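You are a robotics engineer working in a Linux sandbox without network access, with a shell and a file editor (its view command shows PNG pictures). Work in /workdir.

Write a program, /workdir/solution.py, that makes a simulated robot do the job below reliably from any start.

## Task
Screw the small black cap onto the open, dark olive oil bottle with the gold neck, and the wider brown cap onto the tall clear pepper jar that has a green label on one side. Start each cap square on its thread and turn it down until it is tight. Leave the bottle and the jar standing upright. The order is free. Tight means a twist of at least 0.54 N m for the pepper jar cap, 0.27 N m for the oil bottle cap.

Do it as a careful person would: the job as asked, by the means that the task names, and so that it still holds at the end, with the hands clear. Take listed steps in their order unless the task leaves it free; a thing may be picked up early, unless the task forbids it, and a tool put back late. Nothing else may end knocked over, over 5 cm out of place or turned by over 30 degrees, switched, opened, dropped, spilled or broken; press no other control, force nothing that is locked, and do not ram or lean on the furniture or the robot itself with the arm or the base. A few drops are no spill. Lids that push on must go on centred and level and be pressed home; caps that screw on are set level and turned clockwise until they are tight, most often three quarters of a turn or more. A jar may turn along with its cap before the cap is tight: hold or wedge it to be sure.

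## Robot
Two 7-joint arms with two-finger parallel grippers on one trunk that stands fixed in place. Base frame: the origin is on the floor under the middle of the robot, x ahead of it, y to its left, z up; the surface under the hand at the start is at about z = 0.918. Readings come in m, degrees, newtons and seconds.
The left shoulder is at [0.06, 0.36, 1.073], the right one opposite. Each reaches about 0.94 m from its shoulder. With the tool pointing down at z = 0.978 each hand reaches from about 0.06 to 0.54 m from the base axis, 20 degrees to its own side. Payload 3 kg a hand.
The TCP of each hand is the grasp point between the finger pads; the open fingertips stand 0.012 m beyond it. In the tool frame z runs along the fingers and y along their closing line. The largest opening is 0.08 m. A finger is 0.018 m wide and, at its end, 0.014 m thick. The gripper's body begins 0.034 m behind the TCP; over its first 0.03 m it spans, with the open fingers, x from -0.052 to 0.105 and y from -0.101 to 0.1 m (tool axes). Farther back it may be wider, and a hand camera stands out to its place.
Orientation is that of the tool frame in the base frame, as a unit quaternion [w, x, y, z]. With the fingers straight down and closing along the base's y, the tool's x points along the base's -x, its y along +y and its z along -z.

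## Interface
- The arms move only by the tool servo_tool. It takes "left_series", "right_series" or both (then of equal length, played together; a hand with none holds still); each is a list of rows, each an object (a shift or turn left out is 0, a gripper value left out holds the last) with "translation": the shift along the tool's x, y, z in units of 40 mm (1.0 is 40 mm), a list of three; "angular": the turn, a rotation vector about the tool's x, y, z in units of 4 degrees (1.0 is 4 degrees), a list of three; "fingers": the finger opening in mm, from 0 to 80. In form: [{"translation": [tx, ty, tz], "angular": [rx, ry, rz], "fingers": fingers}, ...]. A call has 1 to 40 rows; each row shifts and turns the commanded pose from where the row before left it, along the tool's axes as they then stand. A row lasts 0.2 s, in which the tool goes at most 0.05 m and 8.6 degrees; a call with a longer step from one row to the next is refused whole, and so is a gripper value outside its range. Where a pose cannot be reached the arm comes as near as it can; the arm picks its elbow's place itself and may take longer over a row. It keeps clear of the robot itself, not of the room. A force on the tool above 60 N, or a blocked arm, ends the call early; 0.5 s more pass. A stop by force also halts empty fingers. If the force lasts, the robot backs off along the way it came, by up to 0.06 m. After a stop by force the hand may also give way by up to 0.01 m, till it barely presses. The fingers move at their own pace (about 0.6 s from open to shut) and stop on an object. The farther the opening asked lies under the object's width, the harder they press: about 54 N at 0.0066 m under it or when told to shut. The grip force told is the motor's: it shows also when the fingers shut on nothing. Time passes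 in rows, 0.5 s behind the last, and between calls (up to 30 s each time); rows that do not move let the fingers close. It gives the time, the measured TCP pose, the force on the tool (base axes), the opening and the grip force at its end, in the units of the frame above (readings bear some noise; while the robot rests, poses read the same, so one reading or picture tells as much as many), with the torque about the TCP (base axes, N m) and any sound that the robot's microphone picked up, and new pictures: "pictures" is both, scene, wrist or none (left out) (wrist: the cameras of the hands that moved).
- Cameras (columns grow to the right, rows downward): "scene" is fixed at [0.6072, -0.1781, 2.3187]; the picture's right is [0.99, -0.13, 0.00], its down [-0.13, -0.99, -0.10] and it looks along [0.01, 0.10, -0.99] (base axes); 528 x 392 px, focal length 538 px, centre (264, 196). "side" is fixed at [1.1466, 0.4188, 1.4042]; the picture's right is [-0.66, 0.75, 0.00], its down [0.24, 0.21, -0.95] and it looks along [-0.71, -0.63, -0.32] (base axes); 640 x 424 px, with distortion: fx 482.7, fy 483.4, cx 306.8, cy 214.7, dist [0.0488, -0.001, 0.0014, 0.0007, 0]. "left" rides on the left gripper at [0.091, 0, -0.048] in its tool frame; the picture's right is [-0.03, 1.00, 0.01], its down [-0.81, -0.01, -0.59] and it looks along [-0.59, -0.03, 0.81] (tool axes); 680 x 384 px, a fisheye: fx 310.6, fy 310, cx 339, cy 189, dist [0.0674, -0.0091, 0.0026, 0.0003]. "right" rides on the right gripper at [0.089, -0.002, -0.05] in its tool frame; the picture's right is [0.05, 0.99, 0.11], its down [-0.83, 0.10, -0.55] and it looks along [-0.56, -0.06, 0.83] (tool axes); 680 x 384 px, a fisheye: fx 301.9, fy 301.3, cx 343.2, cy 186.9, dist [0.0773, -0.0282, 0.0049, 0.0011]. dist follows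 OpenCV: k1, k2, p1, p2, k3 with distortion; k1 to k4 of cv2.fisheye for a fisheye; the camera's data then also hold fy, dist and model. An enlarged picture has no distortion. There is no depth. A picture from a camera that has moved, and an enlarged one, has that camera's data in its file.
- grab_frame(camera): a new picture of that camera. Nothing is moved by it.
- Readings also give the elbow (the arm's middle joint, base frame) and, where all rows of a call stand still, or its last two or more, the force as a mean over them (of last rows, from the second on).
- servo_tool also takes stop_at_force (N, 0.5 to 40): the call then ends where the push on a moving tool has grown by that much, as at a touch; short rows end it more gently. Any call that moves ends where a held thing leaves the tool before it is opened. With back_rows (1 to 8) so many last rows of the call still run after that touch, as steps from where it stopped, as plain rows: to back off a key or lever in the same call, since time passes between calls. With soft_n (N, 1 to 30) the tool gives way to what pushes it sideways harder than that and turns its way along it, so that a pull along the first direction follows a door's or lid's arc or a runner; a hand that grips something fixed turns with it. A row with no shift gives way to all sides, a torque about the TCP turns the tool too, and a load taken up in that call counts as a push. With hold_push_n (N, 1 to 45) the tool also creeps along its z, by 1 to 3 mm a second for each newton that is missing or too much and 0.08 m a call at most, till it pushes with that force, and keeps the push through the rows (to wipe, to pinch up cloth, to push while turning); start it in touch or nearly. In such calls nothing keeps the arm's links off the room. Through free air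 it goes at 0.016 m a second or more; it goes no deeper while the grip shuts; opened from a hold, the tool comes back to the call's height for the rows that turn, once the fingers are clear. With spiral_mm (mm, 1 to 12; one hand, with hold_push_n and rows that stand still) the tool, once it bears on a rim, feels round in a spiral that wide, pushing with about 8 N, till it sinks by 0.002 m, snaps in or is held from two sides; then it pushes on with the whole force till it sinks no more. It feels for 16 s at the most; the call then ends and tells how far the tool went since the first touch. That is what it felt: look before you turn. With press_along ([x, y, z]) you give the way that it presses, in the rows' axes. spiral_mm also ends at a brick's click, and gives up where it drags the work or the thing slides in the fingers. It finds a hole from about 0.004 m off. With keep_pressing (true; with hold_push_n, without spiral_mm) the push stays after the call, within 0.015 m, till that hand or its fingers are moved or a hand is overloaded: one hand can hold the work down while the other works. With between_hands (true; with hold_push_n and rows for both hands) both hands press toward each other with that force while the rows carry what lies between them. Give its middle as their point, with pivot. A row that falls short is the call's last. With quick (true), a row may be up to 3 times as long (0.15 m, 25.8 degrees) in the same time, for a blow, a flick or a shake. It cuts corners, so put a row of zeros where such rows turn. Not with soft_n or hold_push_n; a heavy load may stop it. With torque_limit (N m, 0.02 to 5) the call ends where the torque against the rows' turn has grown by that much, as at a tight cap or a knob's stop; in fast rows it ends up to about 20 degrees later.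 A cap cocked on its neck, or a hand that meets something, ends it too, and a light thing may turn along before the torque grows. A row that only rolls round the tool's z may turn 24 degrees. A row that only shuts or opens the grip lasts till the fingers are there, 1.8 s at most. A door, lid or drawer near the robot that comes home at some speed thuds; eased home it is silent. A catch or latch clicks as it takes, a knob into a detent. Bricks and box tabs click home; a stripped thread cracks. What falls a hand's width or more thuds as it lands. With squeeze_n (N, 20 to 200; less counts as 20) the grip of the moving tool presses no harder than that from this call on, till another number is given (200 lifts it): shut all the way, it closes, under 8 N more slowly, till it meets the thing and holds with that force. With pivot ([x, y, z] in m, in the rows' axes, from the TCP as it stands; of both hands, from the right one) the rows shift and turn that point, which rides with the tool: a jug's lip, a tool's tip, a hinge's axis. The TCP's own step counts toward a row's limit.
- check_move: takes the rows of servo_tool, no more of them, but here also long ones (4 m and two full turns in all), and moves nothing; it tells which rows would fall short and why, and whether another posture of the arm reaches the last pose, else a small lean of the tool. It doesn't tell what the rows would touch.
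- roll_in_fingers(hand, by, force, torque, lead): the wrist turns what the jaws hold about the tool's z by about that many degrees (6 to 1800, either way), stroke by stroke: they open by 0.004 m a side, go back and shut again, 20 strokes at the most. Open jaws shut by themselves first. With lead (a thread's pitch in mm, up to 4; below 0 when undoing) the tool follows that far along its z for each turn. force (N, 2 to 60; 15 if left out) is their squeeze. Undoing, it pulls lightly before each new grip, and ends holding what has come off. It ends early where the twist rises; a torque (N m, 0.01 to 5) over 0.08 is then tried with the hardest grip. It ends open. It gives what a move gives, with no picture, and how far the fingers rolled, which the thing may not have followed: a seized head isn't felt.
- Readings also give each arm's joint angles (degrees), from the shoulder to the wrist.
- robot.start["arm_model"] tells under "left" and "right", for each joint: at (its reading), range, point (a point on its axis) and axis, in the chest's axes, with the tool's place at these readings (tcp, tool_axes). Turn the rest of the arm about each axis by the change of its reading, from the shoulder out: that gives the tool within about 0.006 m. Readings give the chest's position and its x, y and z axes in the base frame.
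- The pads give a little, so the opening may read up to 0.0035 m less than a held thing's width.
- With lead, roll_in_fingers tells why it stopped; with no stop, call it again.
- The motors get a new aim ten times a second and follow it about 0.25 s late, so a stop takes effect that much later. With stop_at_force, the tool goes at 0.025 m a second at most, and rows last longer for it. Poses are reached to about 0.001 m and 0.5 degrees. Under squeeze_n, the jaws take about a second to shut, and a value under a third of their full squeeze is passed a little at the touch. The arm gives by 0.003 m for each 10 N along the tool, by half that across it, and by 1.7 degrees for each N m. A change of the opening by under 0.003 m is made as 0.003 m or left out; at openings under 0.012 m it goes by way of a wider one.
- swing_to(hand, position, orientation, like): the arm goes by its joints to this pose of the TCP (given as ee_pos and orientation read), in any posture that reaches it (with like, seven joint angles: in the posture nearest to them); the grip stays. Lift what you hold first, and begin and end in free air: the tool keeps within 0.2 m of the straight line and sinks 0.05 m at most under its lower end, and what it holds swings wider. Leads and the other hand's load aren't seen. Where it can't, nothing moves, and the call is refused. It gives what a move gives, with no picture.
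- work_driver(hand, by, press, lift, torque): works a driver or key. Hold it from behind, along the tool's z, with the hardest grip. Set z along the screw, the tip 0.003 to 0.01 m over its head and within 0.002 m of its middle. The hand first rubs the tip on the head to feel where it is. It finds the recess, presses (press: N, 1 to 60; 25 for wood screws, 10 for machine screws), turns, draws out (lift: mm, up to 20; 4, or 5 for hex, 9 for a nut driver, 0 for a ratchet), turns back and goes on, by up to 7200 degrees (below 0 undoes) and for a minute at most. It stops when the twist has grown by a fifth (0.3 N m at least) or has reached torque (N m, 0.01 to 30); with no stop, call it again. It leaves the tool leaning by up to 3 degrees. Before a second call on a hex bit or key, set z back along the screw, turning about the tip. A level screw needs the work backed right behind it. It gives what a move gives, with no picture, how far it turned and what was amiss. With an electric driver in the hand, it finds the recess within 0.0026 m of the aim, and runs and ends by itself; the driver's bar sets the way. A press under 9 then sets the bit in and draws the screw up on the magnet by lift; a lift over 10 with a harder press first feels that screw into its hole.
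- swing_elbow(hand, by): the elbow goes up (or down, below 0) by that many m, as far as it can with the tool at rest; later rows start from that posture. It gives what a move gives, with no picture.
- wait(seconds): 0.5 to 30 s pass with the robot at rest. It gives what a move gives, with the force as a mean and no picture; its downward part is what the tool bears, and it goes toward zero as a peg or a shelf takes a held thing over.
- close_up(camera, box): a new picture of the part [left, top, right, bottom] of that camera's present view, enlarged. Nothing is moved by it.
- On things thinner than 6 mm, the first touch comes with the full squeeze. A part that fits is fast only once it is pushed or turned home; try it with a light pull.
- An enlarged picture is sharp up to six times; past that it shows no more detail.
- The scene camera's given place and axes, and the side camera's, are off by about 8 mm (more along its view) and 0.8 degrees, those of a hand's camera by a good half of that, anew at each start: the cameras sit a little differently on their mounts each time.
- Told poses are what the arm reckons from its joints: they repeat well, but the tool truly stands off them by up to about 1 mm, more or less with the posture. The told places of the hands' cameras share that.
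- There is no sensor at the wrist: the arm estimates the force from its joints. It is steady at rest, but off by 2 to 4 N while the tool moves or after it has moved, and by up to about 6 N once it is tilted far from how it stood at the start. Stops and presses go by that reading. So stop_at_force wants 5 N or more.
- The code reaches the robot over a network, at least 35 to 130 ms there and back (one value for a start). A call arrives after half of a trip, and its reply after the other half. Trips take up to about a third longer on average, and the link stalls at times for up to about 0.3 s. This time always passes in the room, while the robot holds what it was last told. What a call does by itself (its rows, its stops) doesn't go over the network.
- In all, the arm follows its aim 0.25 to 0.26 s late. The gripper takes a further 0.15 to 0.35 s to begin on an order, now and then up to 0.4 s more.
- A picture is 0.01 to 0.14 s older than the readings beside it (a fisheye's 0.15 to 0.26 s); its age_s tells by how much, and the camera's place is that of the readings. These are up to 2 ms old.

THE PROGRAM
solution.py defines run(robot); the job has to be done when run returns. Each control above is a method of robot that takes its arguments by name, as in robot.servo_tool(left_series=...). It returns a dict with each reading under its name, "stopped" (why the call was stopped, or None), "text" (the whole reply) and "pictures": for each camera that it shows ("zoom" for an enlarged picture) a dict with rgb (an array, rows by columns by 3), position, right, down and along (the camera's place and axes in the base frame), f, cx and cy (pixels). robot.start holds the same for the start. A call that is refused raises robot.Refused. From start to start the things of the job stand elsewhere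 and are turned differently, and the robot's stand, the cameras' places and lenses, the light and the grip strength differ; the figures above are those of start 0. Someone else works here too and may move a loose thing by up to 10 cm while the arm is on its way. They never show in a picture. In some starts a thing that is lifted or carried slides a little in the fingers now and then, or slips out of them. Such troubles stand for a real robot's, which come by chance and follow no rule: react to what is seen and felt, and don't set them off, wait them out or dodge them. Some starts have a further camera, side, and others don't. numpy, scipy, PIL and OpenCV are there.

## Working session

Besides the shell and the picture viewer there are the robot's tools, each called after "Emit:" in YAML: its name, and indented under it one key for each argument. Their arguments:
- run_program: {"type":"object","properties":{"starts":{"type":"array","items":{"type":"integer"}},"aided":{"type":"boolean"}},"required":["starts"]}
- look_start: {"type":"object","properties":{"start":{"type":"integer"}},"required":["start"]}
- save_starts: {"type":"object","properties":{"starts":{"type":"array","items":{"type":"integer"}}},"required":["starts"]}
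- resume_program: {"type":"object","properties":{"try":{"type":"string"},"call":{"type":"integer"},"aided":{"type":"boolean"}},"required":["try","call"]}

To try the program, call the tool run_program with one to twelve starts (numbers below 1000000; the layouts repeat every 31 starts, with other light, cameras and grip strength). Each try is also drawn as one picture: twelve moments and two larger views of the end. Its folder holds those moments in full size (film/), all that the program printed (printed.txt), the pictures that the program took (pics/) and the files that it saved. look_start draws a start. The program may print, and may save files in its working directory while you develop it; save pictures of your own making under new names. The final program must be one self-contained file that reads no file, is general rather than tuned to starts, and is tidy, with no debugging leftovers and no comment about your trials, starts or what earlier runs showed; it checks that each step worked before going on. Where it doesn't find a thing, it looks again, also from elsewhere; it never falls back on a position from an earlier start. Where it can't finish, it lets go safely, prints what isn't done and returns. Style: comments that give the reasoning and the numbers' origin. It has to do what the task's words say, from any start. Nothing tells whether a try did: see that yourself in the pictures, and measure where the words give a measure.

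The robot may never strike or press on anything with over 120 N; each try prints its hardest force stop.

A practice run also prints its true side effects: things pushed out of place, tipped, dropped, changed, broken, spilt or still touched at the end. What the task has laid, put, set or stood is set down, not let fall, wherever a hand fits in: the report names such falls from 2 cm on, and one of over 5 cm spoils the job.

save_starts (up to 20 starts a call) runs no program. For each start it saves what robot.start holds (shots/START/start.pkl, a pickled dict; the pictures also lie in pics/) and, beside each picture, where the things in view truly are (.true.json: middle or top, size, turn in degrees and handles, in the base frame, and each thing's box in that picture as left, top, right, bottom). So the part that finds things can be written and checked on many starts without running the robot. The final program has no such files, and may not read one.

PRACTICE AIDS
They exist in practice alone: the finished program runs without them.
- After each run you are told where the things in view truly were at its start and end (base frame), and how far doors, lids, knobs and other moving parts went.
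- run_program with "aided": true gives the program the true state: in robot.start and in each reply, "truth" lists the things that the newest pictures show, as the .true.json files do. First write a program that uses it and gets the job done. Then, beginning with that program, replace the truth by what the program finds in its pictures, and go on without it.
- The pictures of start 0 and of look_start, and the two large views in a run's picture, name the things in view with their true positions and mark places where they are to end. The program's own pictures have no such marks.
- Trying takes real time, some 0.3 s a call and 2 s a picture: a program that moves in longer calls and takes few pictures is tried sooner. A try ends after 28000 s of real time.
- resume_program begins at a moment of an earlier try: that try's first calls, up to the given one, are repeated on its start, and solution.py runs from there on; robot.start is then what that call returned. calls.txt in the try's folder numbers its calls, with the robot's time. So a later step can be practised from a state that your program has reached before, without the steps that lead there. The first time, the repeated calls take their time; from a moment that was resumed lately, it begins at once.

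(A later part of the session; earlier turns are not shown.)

```bash
cd /workdir && cat src/40_room.py src/50_plan.py
```

```text
# ---------------------------------------------------------------------------------------------
# The room.  Its surfaces are too plain for ordinary stereo, but their edges can be matched.
# ---------------------------------------------------------------------------------------------

COUNTER = 0.918  # its rough height from the data sheet; the true one is measured


def shading(view):
    return np.log(cv2.GaussianBlur(view.rgb.astype(np.float32), (0, 0), 1.0) + 30)


def edge_field(view):
    """For each pixel the way (in the room) in which it gets brighter, with length 1 on an edge and
    0 off it; and rays and ways of the edge pixels alone."""
    gx, gy = (cv2.Sobel(shading(view), -1, *order) / 8 for order in ((1, 0), (0, 1)))
    channel = (gx ** 2 + gy ** 2).argmax(-1)[..., None]
    gx, gy = (np.take_along_axis(g, channel, -1) for g in (gx, gy))
    steep = np.hypot(gx, gy)[..., 0]
    rays = view.rays(vec(*np.indices(steep.shape)[::-1])).astype(np.float32)
    ways = unit(gx * np.gradient(rays, axis=1) + gy * np.gradient(rays, axis=0))
    crest = (steep / (cv2.dilate(steep, np.ones((5, 5))) + 0.006)) ** 2  # 0.006: the grain's share
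    field = np.dstack([ways * crest[..., None], np.ones_like(steep)]) * view.free[..., None]
    edges = cv2.Canny(np.int16(gx * 4000), np.int16(gy * 4000), 50, 100, L2gradient=True) * view.free > 250
    return field, rays[edges], ways[edges]


def edge_points(views):
    """Points on the room's edges: along each edge pixel's ray, the depth at which the nine nearest
    views show an edge that runs the same way."""
    fields = [edge_field(view) for view in views]
    depths = 1 / np.linspace(1 / 1.3, 1 / 0.16, 240, dtype=np.float32)  # steps of about a pixel

    def match(view, rays, ways):
        ray, depth = np.nonzero(abs(view.pos[2] + rays[:, 2:] * depths - 1.05) < 0.3)
        points, way = np.float32(view.pos) + rays[ray] * depths[depth, None], ways[ray]
        agree, seen = np.zeros((2, len(ray)), np.float32)
        for other in np.argsort([norm(v.pos - view.pos) for v in views])[1:10]:
            shown = sample(fields[other][0], views[other].project(points))
            agree += np.maximum(dot(shown[:, :3], way), 0) ** 2
            seen += shown[:, 3]
        score = np.zeros((len(rays), len(depths)), np.float32)
        score[ray, depth] = agree / (seen + 2)
        best = score.argmax(1)
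        rival = np.where(abs(np.arange(len(depths)) - best[:, None]) > 5, score, 0).max(1)
        sure = score.max(1) > np.maximum(0.13, rival / 0.7)
        return view.pos + rays[sure] * depths[best[sure], None]

    found, finders = [np.zeros((0, 3))], []
    for number, (_, rays, ways) in enumerate(fields):
        for first in range(0, len(rays), 3000):  # every third pixel, in lots that take little memory
            found.append(match(views[number], rays[first:first + 3000:3], ways[first:first + 3000:3]))
            finders += [number] * len(found[-1])
    points = np.vstack(found)
    # Chance matches scatter: keep what four views put within 12 mm.
    _, near = cKDTree(points).query(points, 24, distance_upper_bound=0.012)
    return points[(np.diff(np.sort(np.r_[finders, -1][near]), prepend=-1) > 0).sum(1) >= 4]


def solid(points, views):
    """The points without the ghosts that parallel lines make.  No view may show a plain patch where
    a high point is; a low one may be hidden behind something plain in some.  Lone specks go too."""
    seen = plain = 0
    for view in views:
        rough = cv2.morphologyEx(shading(view), cv2.MORPH_GRADIENT, np.ones((7, 7))).max(-1)
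        shown = sample(np.dstack([view.free, view.free * (rough < 0.08)]), view.project(points))
        seen, plain = seen + shown[:, 0], plain + shown[:, 1]
    points = points[plain < 0.5 + seen * np.interp(points[:, 2] - COUNTER, (0.13, 0.24), (0.3, 0))]
    return points[cKDTree(points).query(points, [20])[0][:, 0] < 0.05]


class Room:
    """What stands on the counter, as a map of heights, and where the counter is bare."""
    CELL = 0.01
    CELLS = vec(*np.mgrid[0:130, -100:100], 0) * CELL  # all that the arms can reach

    def __init__(self, views, points, counter, things):
        self.counter, self.things = counter, things
        self.cells = self.CELLS + counter * UP
        points = solid(points[np.min([thing.distance(points) for thing in things], 0) > 0.02], views)
        points = points[(points[:, 2] > counter - 0.03) & (abs(points[:, :2] - (0.72, 0)) < (0.56, 0.98)).all(1)]
        tops = np.full(self.cells.shape[:2], -1.0)
        np.maximum.at(tops, self.cell(points), points[:, 2] - counter)
        self.heights = np.where(tops > 0.02, tops, 0)  # lower points are the counter's own edges
        # A glass lid shows only its rim, so what a rim encloses is taken to be a dome.
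        inside, rim = ndimage.distance_transform_edt(self.heights == 0, self.CELL, return_indices=True)
        enclosed = ndimage.binary_fill_holes(self.heights > 0.06) & (self.heights[tuple(rim)] < 0.12)
        self.heights = np.where(enclosed, self.heights[tuple(rim)] + inside / 2, self.heights)
        levels = np.arange(62) * self.CELL
        self.gaps = ndimage.distance_transform_edt((levels > self.heights[..., None] + self.CELL / 2)
                                                   | (self.heights == 0)[..., None], self.CELL)
        # Bare counter has the colour that lies round the things, and no edge parts it from them.
        shown = np.array([sample(view.soft, view.project(self.cells)) for view in views])
        shown = np.ma.masked_where(np.repeat(shown[..., 3:] < 0.99, 3, -1), np.log(shown[..., :3] + 10))
        beside = np.min([norm(self.cells - thing.pos) for thing in things], 0) < 0.15
        beside &= ndimage.distance_transform_edt(self.heights == 0) > 3
        change = np.ma.median(shown - np.ma.median(shown[:, beside], 1)[:, None, None], 0).filled(9)
        plain = (abs(change.mean(-1)) < 0.4) & (np.ptp(change, axis=-1) < 0.14)
        patches, _ = ndimage.label(plain & (ndimage.distance_transform_edt(tops < -0.5) > 1.5))
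        bare = np.isin(patches, patches[beside & (patches > 0)])
        self.bare = ndimage.distance_transform_edt(bare, self.CELL)  # how far it goes on all round

    def cell(self, points):
        return tuple(np.round((points - self.cells[0, 0])[..., :2].T / self.CELL).astype(int))

    def distance(self, points, but=(), trim=0):
        """From the points to whatever stands on the counter.  Edge points scatter, which makes
        what is on the map about 10 mm too thick; `trim` takes that off."""
        gaps = ndimage.map_coordinates(self.gaps, np.moveaxis(points - self.cells[0, 0], -1, 0) / self.CELL,
                                       order=1, mode="nearest")
        return np.min([gaps + trim] + [thing.distance(points) for thing in self.things if thing not in but], 0)

    def ways(self, vessel, lift, *ends):
        """The cost of carrying the vessel to each cell with its foot that high, and a function that
        gives the way to a place.  Ways keep off what is higher, and more so off what the hand could
        strike; only next to the start and to `ends` may they be as tight as it is there."""
        heights = self.heights.copy()
        for thing in self.things:
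            if thing is not vessel and not (thing is vessel.cap and vessel.capped):
                under = norm((self.cells - thing.pos)[..., :2]) < thing.radius
                heights[under] = np.maximum(heights[under], thing.height)
        gap = ndimage.distance_transform_edt(heights < lift - SLIDE, self.CELL) - vessel.radius
        tall = ndimage.distance_transform_edt(heights < lift + 0.18, self.CELL)
        start = self.cell(vessel.pos)
        toll = 1 + (0.025 / np.maximum(gap, 0.004)) ** 2 + (0.1 / np.maximum(tall, 0.02)) ** 2
        least = np.min([np.minimum(gap[self.cell(end)] - 0.004 + norm(self.cells - end) / 5, 0.006)
                        for end in (vessel.pos, *ends)], 0)
        toll = np.where(gap < least, 1e6, toll).ravel()
        number = np.arange(toll.size).reshape(gap.shape)
        steps = [step for step in itertools.product((-1, 0, 1), repeat=2) if any(step)]
        source = np.tile(number[1:-1, 1:-1].ravel(), 8)
        target = np.concatenate([np.roll(number, step, (0, 1))[1:-1, 1:-1].ravel() for step in steps])
        length = np.repeat(norm(np.array(steps)) * self.CELL, len(source) // 8)
        graph = sparse.csr_matrix((toll[target] * length, (source, target)), (toll.size,) * 2)
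        cost, before = dijkstra(graph, indices=number[start], return_predecessors=True)

        def way(place):
            chain = [number[self.cell(place)]]
            while before[chain[-1]] >= 0:
                chain.append(before[chain[-1]])
            points = np.vstack([vessel.pos, self.cells.reshape(-1, 3)[chain[-2:0:-1]], place])
            middle = ndimage.gaussian_filter1d(points, 1.5, axis=0, mode="nearest")[2:-2:3]
            return np.vstack([vessel.pos, middle, place])

        return cost.reshape(gap.shape), way


# ---------------------------------------------------------------------------------------------
# Planning.  A cost of 0 is a move with room to spare, about 5 one that barely goes.
# ---------------------------------------------------------------------------------------------

STAND_OFF = 0.08  # from here the whole thing is in the camera's view and the fingers are clear of it
CAP_RISE = 0.028  # caps come and go straight down and up: 18 mm of thread, and 10 mm of air
REST = np.array([-10.0, -38, 0, 102, 0, 104, -10])  # hand high and drawn back, on its own side
JOINT_WEIGHT = np.array([1, 1, 0.8, 0.8, 0.4, 0.4, 0.2])  # about how far each joint moves the hand
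LIFTS = SLIDE + np.array([0.005, 0.03, 0.055, 0.13])  # over nothing, caps, a board, food


class Options:
    """Ways for one arm to do a step, as columns of equal length."""

    def __init__(self, **columns):
        vars(self).update(columns)

    def __len__(self):
        return len(self.cost)

    def __getitem__(self, rows):
        return Options(**{name: column[rows] for name, column in vars(self).items()})

    def best(self, count, per_pose=1):
        """The cheapest that are possible; only a few for each pose, so that they differ."""
        order = np.lexsort((self.cost, self.pose))
        rank = np.arange(len(order)) - np.searchsorted(self.pose[order], self.pose[order])
        kept = self[order[(rank < per_pose) & np.isfinite(self.cost[order])]]
        return kept[np.argsort(kept.cost)[:count]]


def pinch(share):
    """The cost of having only that share of a comfortable margin; under a seventh it is no go."""
    return np.where(share > 1 / 7, 1 / np.clip(share, 1 / 7, 1) - 1, np.inf)


def apart(one, other):
    """The least gap between two bodies of spheres; the first may be a batch."""
    gaps = cdist(one[0].reshape(-1, 3), other[0]) - other[1]
    return (gaps.min(1).reshape(one[0].shape[:-1]) - one[1]).min(-1)


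def cheapest(entries):
    return min(entries, key=lambda entry: entry[0], default=(np.inf, None))


class Planner:
    def __init__(self, room):
        self.room = room

    def leeway(self, hand, q, gap, but=()):
        """The least clearance, as a share of 25 mm for the hand and of 50 mm for the arm.  The other
        arm is taken to be at rest; if its name is in `but`, only its shoulder counts."""
        centres, radii = body(hand, q, gap)
        finger, of_hand = np.arange(len(radii)) < FINGER_SPHERES, FINGER_SPHERES + len(HAND_SPHERES)
        # Fingers have to come down to the caps and reach round things; they do it by feel.
        gaps = np.min([self.room.distance(centres, but, trim=0.01 * finger),
                       centres[..., 2] - self.room.counter + 0.005 + 0.02 * finger,
                       norm(centres[..., :2] - MAST) - 0.015], 0) - radii
        other = [part[[-2, -1] if OTHER[hand] in but else OUTER_SPHERES] for part in body(OTHER[hand], REST)]
        upper_arm = norm(centres[..., :of_hand, None, :] - centres[..., None, [-4, -3], :]).min(-1) - 0.07
        stand = centres[..., :of_hand, 0] - 0.14  # the arms' feet reach this far forward
        own = np.minimum(upper_arm, stand) - radii[:of_hand]
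        return np.min([np.minimum(gaps[..., :of_hand], own).min(-1) / 0.025, apart((centres, radii), other) / 0.04,
                       gaps[..., of_hand:-2].min(-1) / 0.05], 0)  # the last two, the shoulder, stay put

    def trace(self, hand, q, poses, gap, but):
        """Postures along a straight-line move through the poses, and the worst cost up to each."""
        path, costs = [], []
        for tcp, tool in poses:
            before, (q, miss) = q, follow(hand, q, tcp, tool)
            cost = pinch(self.leeway(hand, q, gap, but)) + pinch(slack(q) / 20)
            smooth = (miss < 0.001) & (abs(q - before).max(-1) < 35)  # more: it is near a singularity
            path.append(q)
            costs.append(np.where(smooth, cost, np.inf))
        return np.stack(path, 1), np.maximum.accumulate(np.stack(costs, 1), 1)

    def grasps(self, hand, things, grips, yaws, pitches, gap, rise=0.0, but=()):
        """Ways to close on things[0], each with the posture at its stand-off (entry)."""
        grip, yaw, pitch, flip = (a.ravel() for a in np.meshgrid(range(len(grips)), yaws, pitches, (1, -1)))
        height, short, width = np.array(grips, float)[grip].T
        tool = tool_axes(yaw, pitch, flip)
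        offset = height[:, None] * UP - short[:, None] * heading(yaw)
        spheres = (things[0].pos + offset)[:, None] + HAND_SPHERES[:, :3] @ np.swapaxes(tool, 1, 2)
        fits = np.all([(thing.distance(spheres) > HAND_SPHERES[:, 3]).all(1) for thing in things], 0)
        fits &= (self.room.distance(spheres, things) > HAND_SPHERES[:, 3]).all(1)
        found = Options(hand=np.full(len(yaw), hand), pose=np.arange(len(yaw)), yaw=yaw, pitch=pitch, flip=flip,
                        tool=tool, offset=offset, width=width, rise=np.full(len(yaw), rise),
                        away=rise * UP - (STAND_OFF - rise) * tool[..., 2])[fits]
        index, q = postures(hand, things[0].pos + found.offset, found.tool)
        found = found[index]
        crossing = np.maximum(links(hand, q)[2] @ (0, MIRROR[hand][1], 0) + 0.1, 0)  # of the wrist
        found.q, found.cost = q, 2 * crossing + norm((q - REST) * JOINT_WEIGHT) / 250
        found.cost = found.cost + pinch(self.leeway(hand, q, gap, [*things, *but])) + pinch(slack(q) / 20)
        found = found.best(500, per_pose=4)
        tcp = things[0].pos + found.offset
        path, costs = self.trace(hand, found.q, [(tcp + share * found.away, found.tool) for share in (0.4, 1)],
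                                 gap, [*things, *but])
        found.entry, found.cost = path[:, -1], found.cost + costs[:, -1] / 2
        return found.best(500, per_pose=4)

    def cap_grasps(self, hand, things, but=()):
        """The fingertips (12 mm beyond the TCP, 9 mm to each side) stay 2.5 mm above the cap's lower
        edge.  Leaning grasps reach farther but hold less of the cap."""
        found = self.grasps(hand, things, [(0.016, 0, 2 * things[0].radius)], np.arange(0, 360, 15.0),
                            (90, 80, 70, 60, 50), things[0].opening, CAP_RISE, but)
        found.offset[:, 2] = abs(found.tool[:, 2]) @ (0.009, 0, 0.012) + 0.0025
        found.cost = found.cost + (90 - found.pitch) / 30
        return found

    def vessel_grasps(self, hand, vessel, grips, pitches):
        yaws = vessel.yaw + np.arange(0, 360, 90) if vessel.square else np.arange(0, 360, 15.0)
        return self.grasps(hand, vessel.parts(), grips, yaws, pitches, 0.08)

    def capping(self, vessel):
        """Cost, and the pick and the seat; they lean alike, so that the cap stays level."""
        pairs = []
        for hand in HANDS:
            picks = self.cap_grasps(hand, [vessel.cap])
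            with vessel.imagined(vessel.pos, vessel.yaw, capped=True):
                seats = self.cap_grasps(hand, [vessel.cap, vessel])
            total = np.where((picks.pitch * picks.flip)[:, None] == seats.pitch * seats.flip,
                             picks.cost[:, None] + seats.cost, np.inf)
            if total.size:
                pick, seat = np.unravel_index(total.argmin(), total.shape)
                pairs.append((total.min(), (picks[pick], seats[seat])))
        return cheapest(pairs)

    def placing(self, things):
        """Cost and the pose in which the hand that has the cap things[0] brings it, level, to its pos."""
        held = things[0].grasp
        found = self.cap_grasps(held.hand, things)
        return cheapest((grasp.cost, grasp) for grasp in found[found.pitch * found.flip == held.pitch * held.flip])

    def laying(self, cap):
        """Move the held cap's pos to the nearest free spot that it can be laid at; gives the pose."""
        room = self.room
        free = np.minimum(room.bare, room.distance(room.cells, [cap]) - 0.04) > cap.radius + 0.02
        rating = np.where(free, norm(room.cells - cap.pos), np.inf)
        while rating.min() < 0.5:
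            cap.pos = room.cells.reshape(-1, 3)[rating.argmin()]
            cost, grasp = self.placing([cap])
            if cost < 4:
                return grasp
            rating[norm(room.cells - cap.pos) < 0.06] = np.inf
        raise Trouble(f"no room to lay the {cap.name} down")

    def strokes(self, hand, vessel):
        """Grasps on the seated cap, each with the stroke (in steps of 20 degrees) that pays best."""
        things = [vessel.cap, vessel]
        found = self.cap_grasps(hand, things, [OTHER[hand]]).best(300, per_pose=2)
        turns = np.arange(20.0, 121, 20)
        poses = [(vessel.cap.pos + found.offset, tool_axes(found.yaw - turn, found.pitch, found.flip))
                 for turn in turns]
        found.path, costs = self.trace(hand, found.q, poses, vessel.cap.opening, things + [OTHER[hand]])
        costs = costs + 60 / turns
        found.stroke, found.cost = turns[costs.argmin(1)], found.cost + costs.min(1)
        return found.best(60)

    def tightening(self, vessel):
        """Cost, and the hold and the strokes that go together without the arms meeting."""
        pairs = []
        for hand in HANDS:
            holds = self.vessel_grasps(hand, vessel, vessel.body_grips, (5, 15, 25)).best(30)
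            turns = self.strokes(OTHER[hand], vessel) if len(holds) else []
            if not len(turns):
                continue
            swept = body(OTHER[hand], np.hstack([turns.entry[:, None], turns.q[:, None], turns.path]),
                         vessel.cap.opening)
            used = np.arange(-1, turns.path.shape[1] + 1) * 20 <= turns.stroke[:, None]
            for hold in holds:
                if hold.cost + turns.cost[0] < cheapest(pairs)[0]:
                    gaps = np.where(used, apart(swept, body(hand, hold.q)), 1).min(1)
                    total = hold.cost + turns.cost + pinch(gaps / 0.03)
                    pairs.append((total.min(), (hold, turns[total.argmin()])))
        return cheapest(pairs)

    def work(self, vessel, to_beat=np.inf):
        """The cost of what is left to do on the vessel where it stands."""
        cost = 0 if vessel.capped else self.capping(vessel)[0]
        with vessel.imagined(vessel.pos, vessel.yaw, capped=True):
            return cost if vessel.tight or cost >= to_beat else cost + self.tightening(vessel)[0]

    def lifts(self, vessel):
        """Grasps to carry the vessel by; hung from its neck it keeps itself upright."""
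        found = {hand: self.vessel_grasps(hand, vessel, vessel.lifting_grips(), (90, 75, 60, 45, 30, 15, 5))
                 for hand in HANDS}
        for grasps in found.values():
            grasps.cost = grasps.cost + 2 * (grasps.offset[:, 2] < 0.16)
        return {hand: grasps.best(200, per_pose=3) for hand, grasps in found.items() if len(grasps)}

    def carrying(self, vessel, lifts, way, lift, yaws):
        """Cost, and the grasp that takes the vessel along the way and leaves it at one of those
        yaws; with none given, it turns about as the arm does."""
        best = []
        for hand, found in lifts.items():
            swing = np.diff(bearing(way[[0, -1]] - SHOULDER * MIRROR[hand]))
            turns = wrap(np.subtract(yaws, vessel.yaw) if yaws else swing + (0, -40, 40))
            found = found[np.tile(np.arange(len(found)), len(turns))]
            found.turn = np.repeat(turns, len(found) // len(turns))
            poses = carried(found, way, lift)
            end, tool = poses[-1][0] - lift * UP, poses[-1][1]
            poses += [(end - back * tool[..., 2], tool) for back in (0, 0.4 * STAND_OFF, STAND_OFF)]
            path, costs = self.trace(hand, found.q, poses, 0.08, vessel.parts())
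            found.exit, total = path[:, -1], found.cost / 2 + costs[:, -1] + abs(found.turn) / 200
            best.append((total.min(), found[total.argmin()]))
        return cheapest(best)

    def moving(self, vessel, wish, to_beat=np.inf):
        """Cost (with the work there) and the carry to one of the free cells that `wish` rates lowest."""
        room, lifts, best, work = self.room, self.lifts(vessel), (to_beat, None), {}
        free = np.minimum(room.bare + 0.01, room.distance(room.cells, vessel.parts())) > vessel.radius + 0.02
        for lift in LIFTS if lifts else ():
            toll, way = room.ways(vessel, lift)
            rating = np.where(free & (toll < 1000), wish + toll, np.inf)
            for _ in range(20):
                cell = np.unravel_index(rating.argmin(), rating.shape)
                place = room.cells[cell]
                fixed = 4 + 30 * lift + toll[cell] / 2  # 4 for the risk of any carrying, there and back
                if rating[cell] == np.inf or fixed + 2 > best[0]:
                    break
                rating[norm(room.cells - place) < 0.045] = np.inf
                for turn in (0, -30, 30) if vessel.square else (0,):
                    if (cell, turn) not in work:
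                        with vessel.imagined(place, vessel.yaw + turn, vessel.capped):
                            work[cell, turn] = self.work(vessel, best[0] - fixed - 1)
                    if fixed + work[cell, turn] < best[0]:
                        yaws = [vessel.yaw + turn] if vessel.square else None
                        cost, grasp = self.carrying(vessel, lifts, way(place), lift, yaws)
                        best = cheapest([best, (fixed + work[cell, turn] + cost, (grasp, way(place), lift))])
                if best[0] < fixed + 4:  # no other spot could be much better
                    return best
        return best

    def fetching(self, vessel):
        """Cost of finishing the vessel, and the carry to a better spot (None: it can stay)."""
        here = self.work(vessel)
        if here < 7:
            return here, None
        # One hand has to point down there (0.72 m at most), the other sideways (0.9 m); the palms
        # need 0.15 m all round, and so does the hand that fetches the cap.
        cells = self.room.cells
        near, far = np.sort([norm((cells - SHOULDER * MIRROR[hand])[..., :2]) for hand in HANDS], 0)
        lacks = [near - 0.66, far - 0.8, 0.45 - cells[..., 0], 0.13 - norm(cells - vessel.cap.pos),
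                 0.19 - self.room.distance(cells + 0.17 * UP, vessel.parts())]
        return self.moving(vessel, 20 * np.maximum(lacks, 0).sum(0), here)

    def parking(self, vessel, other):
        """Cost and the carry that takes a finished vessel well out of the other one's way."""
        cells = self.room.cells
        lacks = [0.35 - norm(cells - place) for place in (other.pos, other.cap.pos)]
        return self.moving(vessel, 20 * np.maximum(lacks, 0).sum(0))

    def returning(self, vessel):
        """Cost and the carry home.  That is the tight end, so the carry is planned from there and
        turned round.  Where room is short there, it takes some of the 5 cm and 30 degrees allowed."""
        (home, yaw), now, now_yaw, best = vessel.home, vessel.pos, vessel.yaw, []
        for off, turn in ((0.015, 0), (0.03, 0), (0.03, -15), (0.03, 15)):
            places = home + off * np.vstack([(0, 0, 0), unit(now - home), heading(np.arange(0, 360, 30.0))])
            gaps = self.room.distance(places + 0.015 * UP, vessel.parts(), trim=0.01) - vessel.radius
            for number in dict.fromkeys((np.minimum(gaps, 0.04).argmax(), 0, 1)):
                if gaps[number] < 0.003 or cheapest(best)[0] < 3 + 200 * (off - 0.015):
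                    continue
                with vessel.imagined(places[number], yaw + turn, vessel.capped):
                    lifts = self.lifts(vessel)
                    for lift in LIFTS:
                        toll, way = self.room.ways(vessel, lift, now)
                        fixed = 30 * lift + toll[self.room.cell(now)] / 2
                        if fixed < min(500, cheapest(best)[0]):
                            cost, grasp = self.carrying(vessel, lifts, way(now), lift, [now_yaw])
                            best.append((fixed + cost, (grasp, way(now)[::-1], lift)))
        cost, carry = cheapest(best)
        if cost < np.inf:
            grasp = carry[0]
            grasp.yaw, grasp.turn, grasp.entry = grasp.yaw + grasp.turn, -grasp.turn, grasp.exit
            grasp.offset, grasp.away = (turned(v, UP, -grasp.turn) for v in (grasp.offset, grasp.away))
            grasp.tool = tool_axes(grasp.yaw, grasp.pitch, grasp.flip)
        return cost, carry

    def route(self, hand, start, goal, gap, other, held):
        """Postures between which the arm can swing straight (in its joints) from start to goal:
        the cheapest chain through random postures, with steps checked only when they are wanted."""
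        def margin(q):
            shares = [self.leeway(hand, q, gap, held + [OTHER[hand]]), apart(body(hand, q, gap), other) / 0.03]
            shares += [(self.room.distance(tool_pose(hand, q)[0], held) - cap.radius) / 0.025 for cap in held]
            return np.min(shares, 0)

        def cost(q):
            share = margin(q) + excuse * np.maximum(1 - norm((q - start) * JOINT_WEIGHT) / 15, 0)
            return pinch(share) + np.maximum(2 - share, 0)

        excuse = max(0.3 - margin(start[None])[0], 0)  # the arm may leave a place that is too tight
        random = np.random.default_rng(0)
        for spread in (15, 35, 25):
            mix = random.dirichlet((0.5, 0.5, 0.5), 1500) @ np.array([start, goal, REST])
            nodes = np.clip(mix + random.normal(0, spread, mix.shape) * random.random((1500, 1)), LOW + 8, HIGH - 8)
            nodes = np.vstack([start, goal, nodes[cost(nodes) < 1][:150]])
            length = cdist(nodes * JOINT_WEIGHT, nodes * JOINT_WEIGHT)
            tolls = np.full(length.shape, np.nan)
            for guess in 1.6 * 1.01 ** np.arange(500):  # for unchecked steps; it grows, so the search ends
                total, before = dijkstra(10 + length * np.where(np.isnan(tolls), guess, tolls), indices=0,
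                                         return_predecessors=True)
                if total[1] == np.inf:
                    break
                chain = [1]
                while chain[0]:
                    chain.insert(0, before[chain[0]])
                fresh = [(a, b) for a, b in zip(chain, chain[1:]) if np.isnan(tolls[a, b])]
                if not fresh:
                    return nodes[chain]
                for a, b in fresh:
                    between = np.linspace(nodes[a], nodes[b], 4 + int(length[a, b] / 1.2))[1:-1]
                    tolls[a, b] = tolls[b, a] = 1 + 3 * cost(between).mean()
        raise Trouble(f"no clear way for the {hand} arm")


def carried(grasp, way, lift):
    """Poses of a hand that raises what it grasps and takes it along the way, turning it evenly."""
    count = max(len(way), 2 + int(np.max(abs(grasp.turn)) / 12))
    poses = []
    for share in np.linspace(0, 1, count):
        place = interp1d(np.linspace(0, 1, len(way)), way, axis=0)(share) + lift * UP
        poses.append((place + turned(grasp.offset, UP, share * grasp.turn),
                      tool_axes(grasp.yaw + share * grasp.turn, grasp.pitch, grasp.flip)))
    return poses
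```

```bash
cd /workdir && cat src/60_rig.py
```

```text
# ---------------------------------------------------------------------------------------------
# The robot
# ---------------------------------------------------------------------------------------------

class Rig:
    """The robot's controls in terms of poses in the room, with its latest readings."""

    def __init__(self, robot):
        self.robot, self.now = robot, dict(robot.start)
        self.mounts = {hand: np.zeros(6) for hand in HANDS}

    def call(self, control, **arguments):
        try:
            self.now.update(getattr(self.robot, control)(**arguments))
        except self.robot.Refused as refusal:
            raise Trouble(f"{control} was refused: {refusal}") from refusal
        return self.now["stopped"]

    def read(self, hand, name):
        return np.array(self.now[f"{hand}_{name}"], float)

    def pose(self, hand):
        return self.read(hand, "ee_pos"), Rotation.from_quat(np.roll(self.read(hand, "orientation"), -1)).as_matrix()

    def body(self, hand):
        return body(hand, self.read(hand, "joint angles"), self.read(hand, "finger_gap"))

    def twist(self, hand, axis):
        """The torque on the hand about the upright through the point `axis`."""
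        lever = self.read(hand, "ee_pos") - axis
        return (self.read(hand, "torque") + np.cross(lever, self.read(hand, "ft_force")))[2]

    def view(self, hand, arms):
        """The hand's newest picture, without the parts that those arms cover."""
        view = View(self.now["pictures"][hand], hand, self.pose(hand))
        view.remount(self.mounts[hand])
        for arm in arms:
            view.hide(*self.body(arm))
        return view

    def fresh_view(self, hand):
        self.call("wait", seconds=0.5)  # a picture is up to 0.26 s old: it must be of the arm at rest
        self.call("grab_frame", camera=hand)
        return self.view(hand, [hand])

    @staticmethod
    def row_count(start, end, step, turn):
        angle = np.degrees(Rotation.from_matrix(start[1].T @ end[1]).magnitude())
        return 1 + int(max(norm(end[0] - start[0]) / step, angle / turn))

    @staticmethod
    def rows(start, end, count):
        """servo_tool's rows (40 mm and 4 degrees a unit, in tool axes) for one straight move."""
        turn = Rotation.from_matrix(start[1].T @ end[1]).as_rotvec() / count
        return [{"translation": ((end[0] - start[0]) @ start[1] @ Rotation.from_rotvec(k * turn).as_matrix()
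                                 / count / 0.04).tolist(),
                 "angular": (np.degrees(turn) / 4).tolist()} for k in range(count)]

    def move(self, hand, *poses, step=0.015, turn=6.0, **stops):
        """Go straight through the poses, by so much a row; tells whether one of `stops` ended it."""
        rows = []
        for leg in zip((self.pose(hand),) + poses, poses):
            rows += self.rows(*leg, self.row_count(*leg, step, turn))
        for first in range(0, len(rows), 40):
            if self.call("servo_tool", **{f"{hand}_series": rows[first:first + 40]}, **stops):
                if stops:
                    return True
                raise Trouble(f"the {hand} arm was stopped: {self.now['stopped']}")
        if norm(self.pose(hand)[0] - poses[-1][0]) > 0.01:
            raise Trouble(f"the {hand} arm fell short")
        return False

    def shift(self, hand, by, **options):
        tcp, tool = self.pose(hand)
        return self.move(hand, (tcp + by, tool), **options)

    def swing(self, hand, route):
        """In legs short enough that swing_to has no need to leave the straight way in the joints."""
        for start, end in zip(route, route[1:]):
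            stations = np.linspace(start, end, 2 + int(norm((end - start) * JOINT_WEIGHT) / 35))
            for before, q in zip(stations, stations[1:]):
                tcp, tool = tool_pose(hand, q)
                try:
                    self.call("swing_to", hand=hand, position=tcp.tolist(), like=q.tolist(),
                              orientation=np.roll(Rotation.from_matrix(tool).as_quat(), 1).tolist())
                except Trouble:  # refused: the same way by rows, with the elbow left to the robot
                    self.move(hand, *zip(*tool_pose(hand, np.linspace(before, q, 6)[1:])))
                if self.now["stopped"]:
                    raise Trouble(f"the {hand} arm was stopped: {self.now['stopped']}")

    def fingers(self, hand, opening):
        self.call("servo_tool", **{f"{hand}_series": [{"fingers": 1000 * opening}]})

    def holds(self, hand, width):
        """The pads give 3.5 mm, and the jar's two widths are 4 mm either side of their mean."""
        return abs(self.read(hand, "finger_gap") - width) < 0.008 and self.read(hand, "gripper_force") > 10
```

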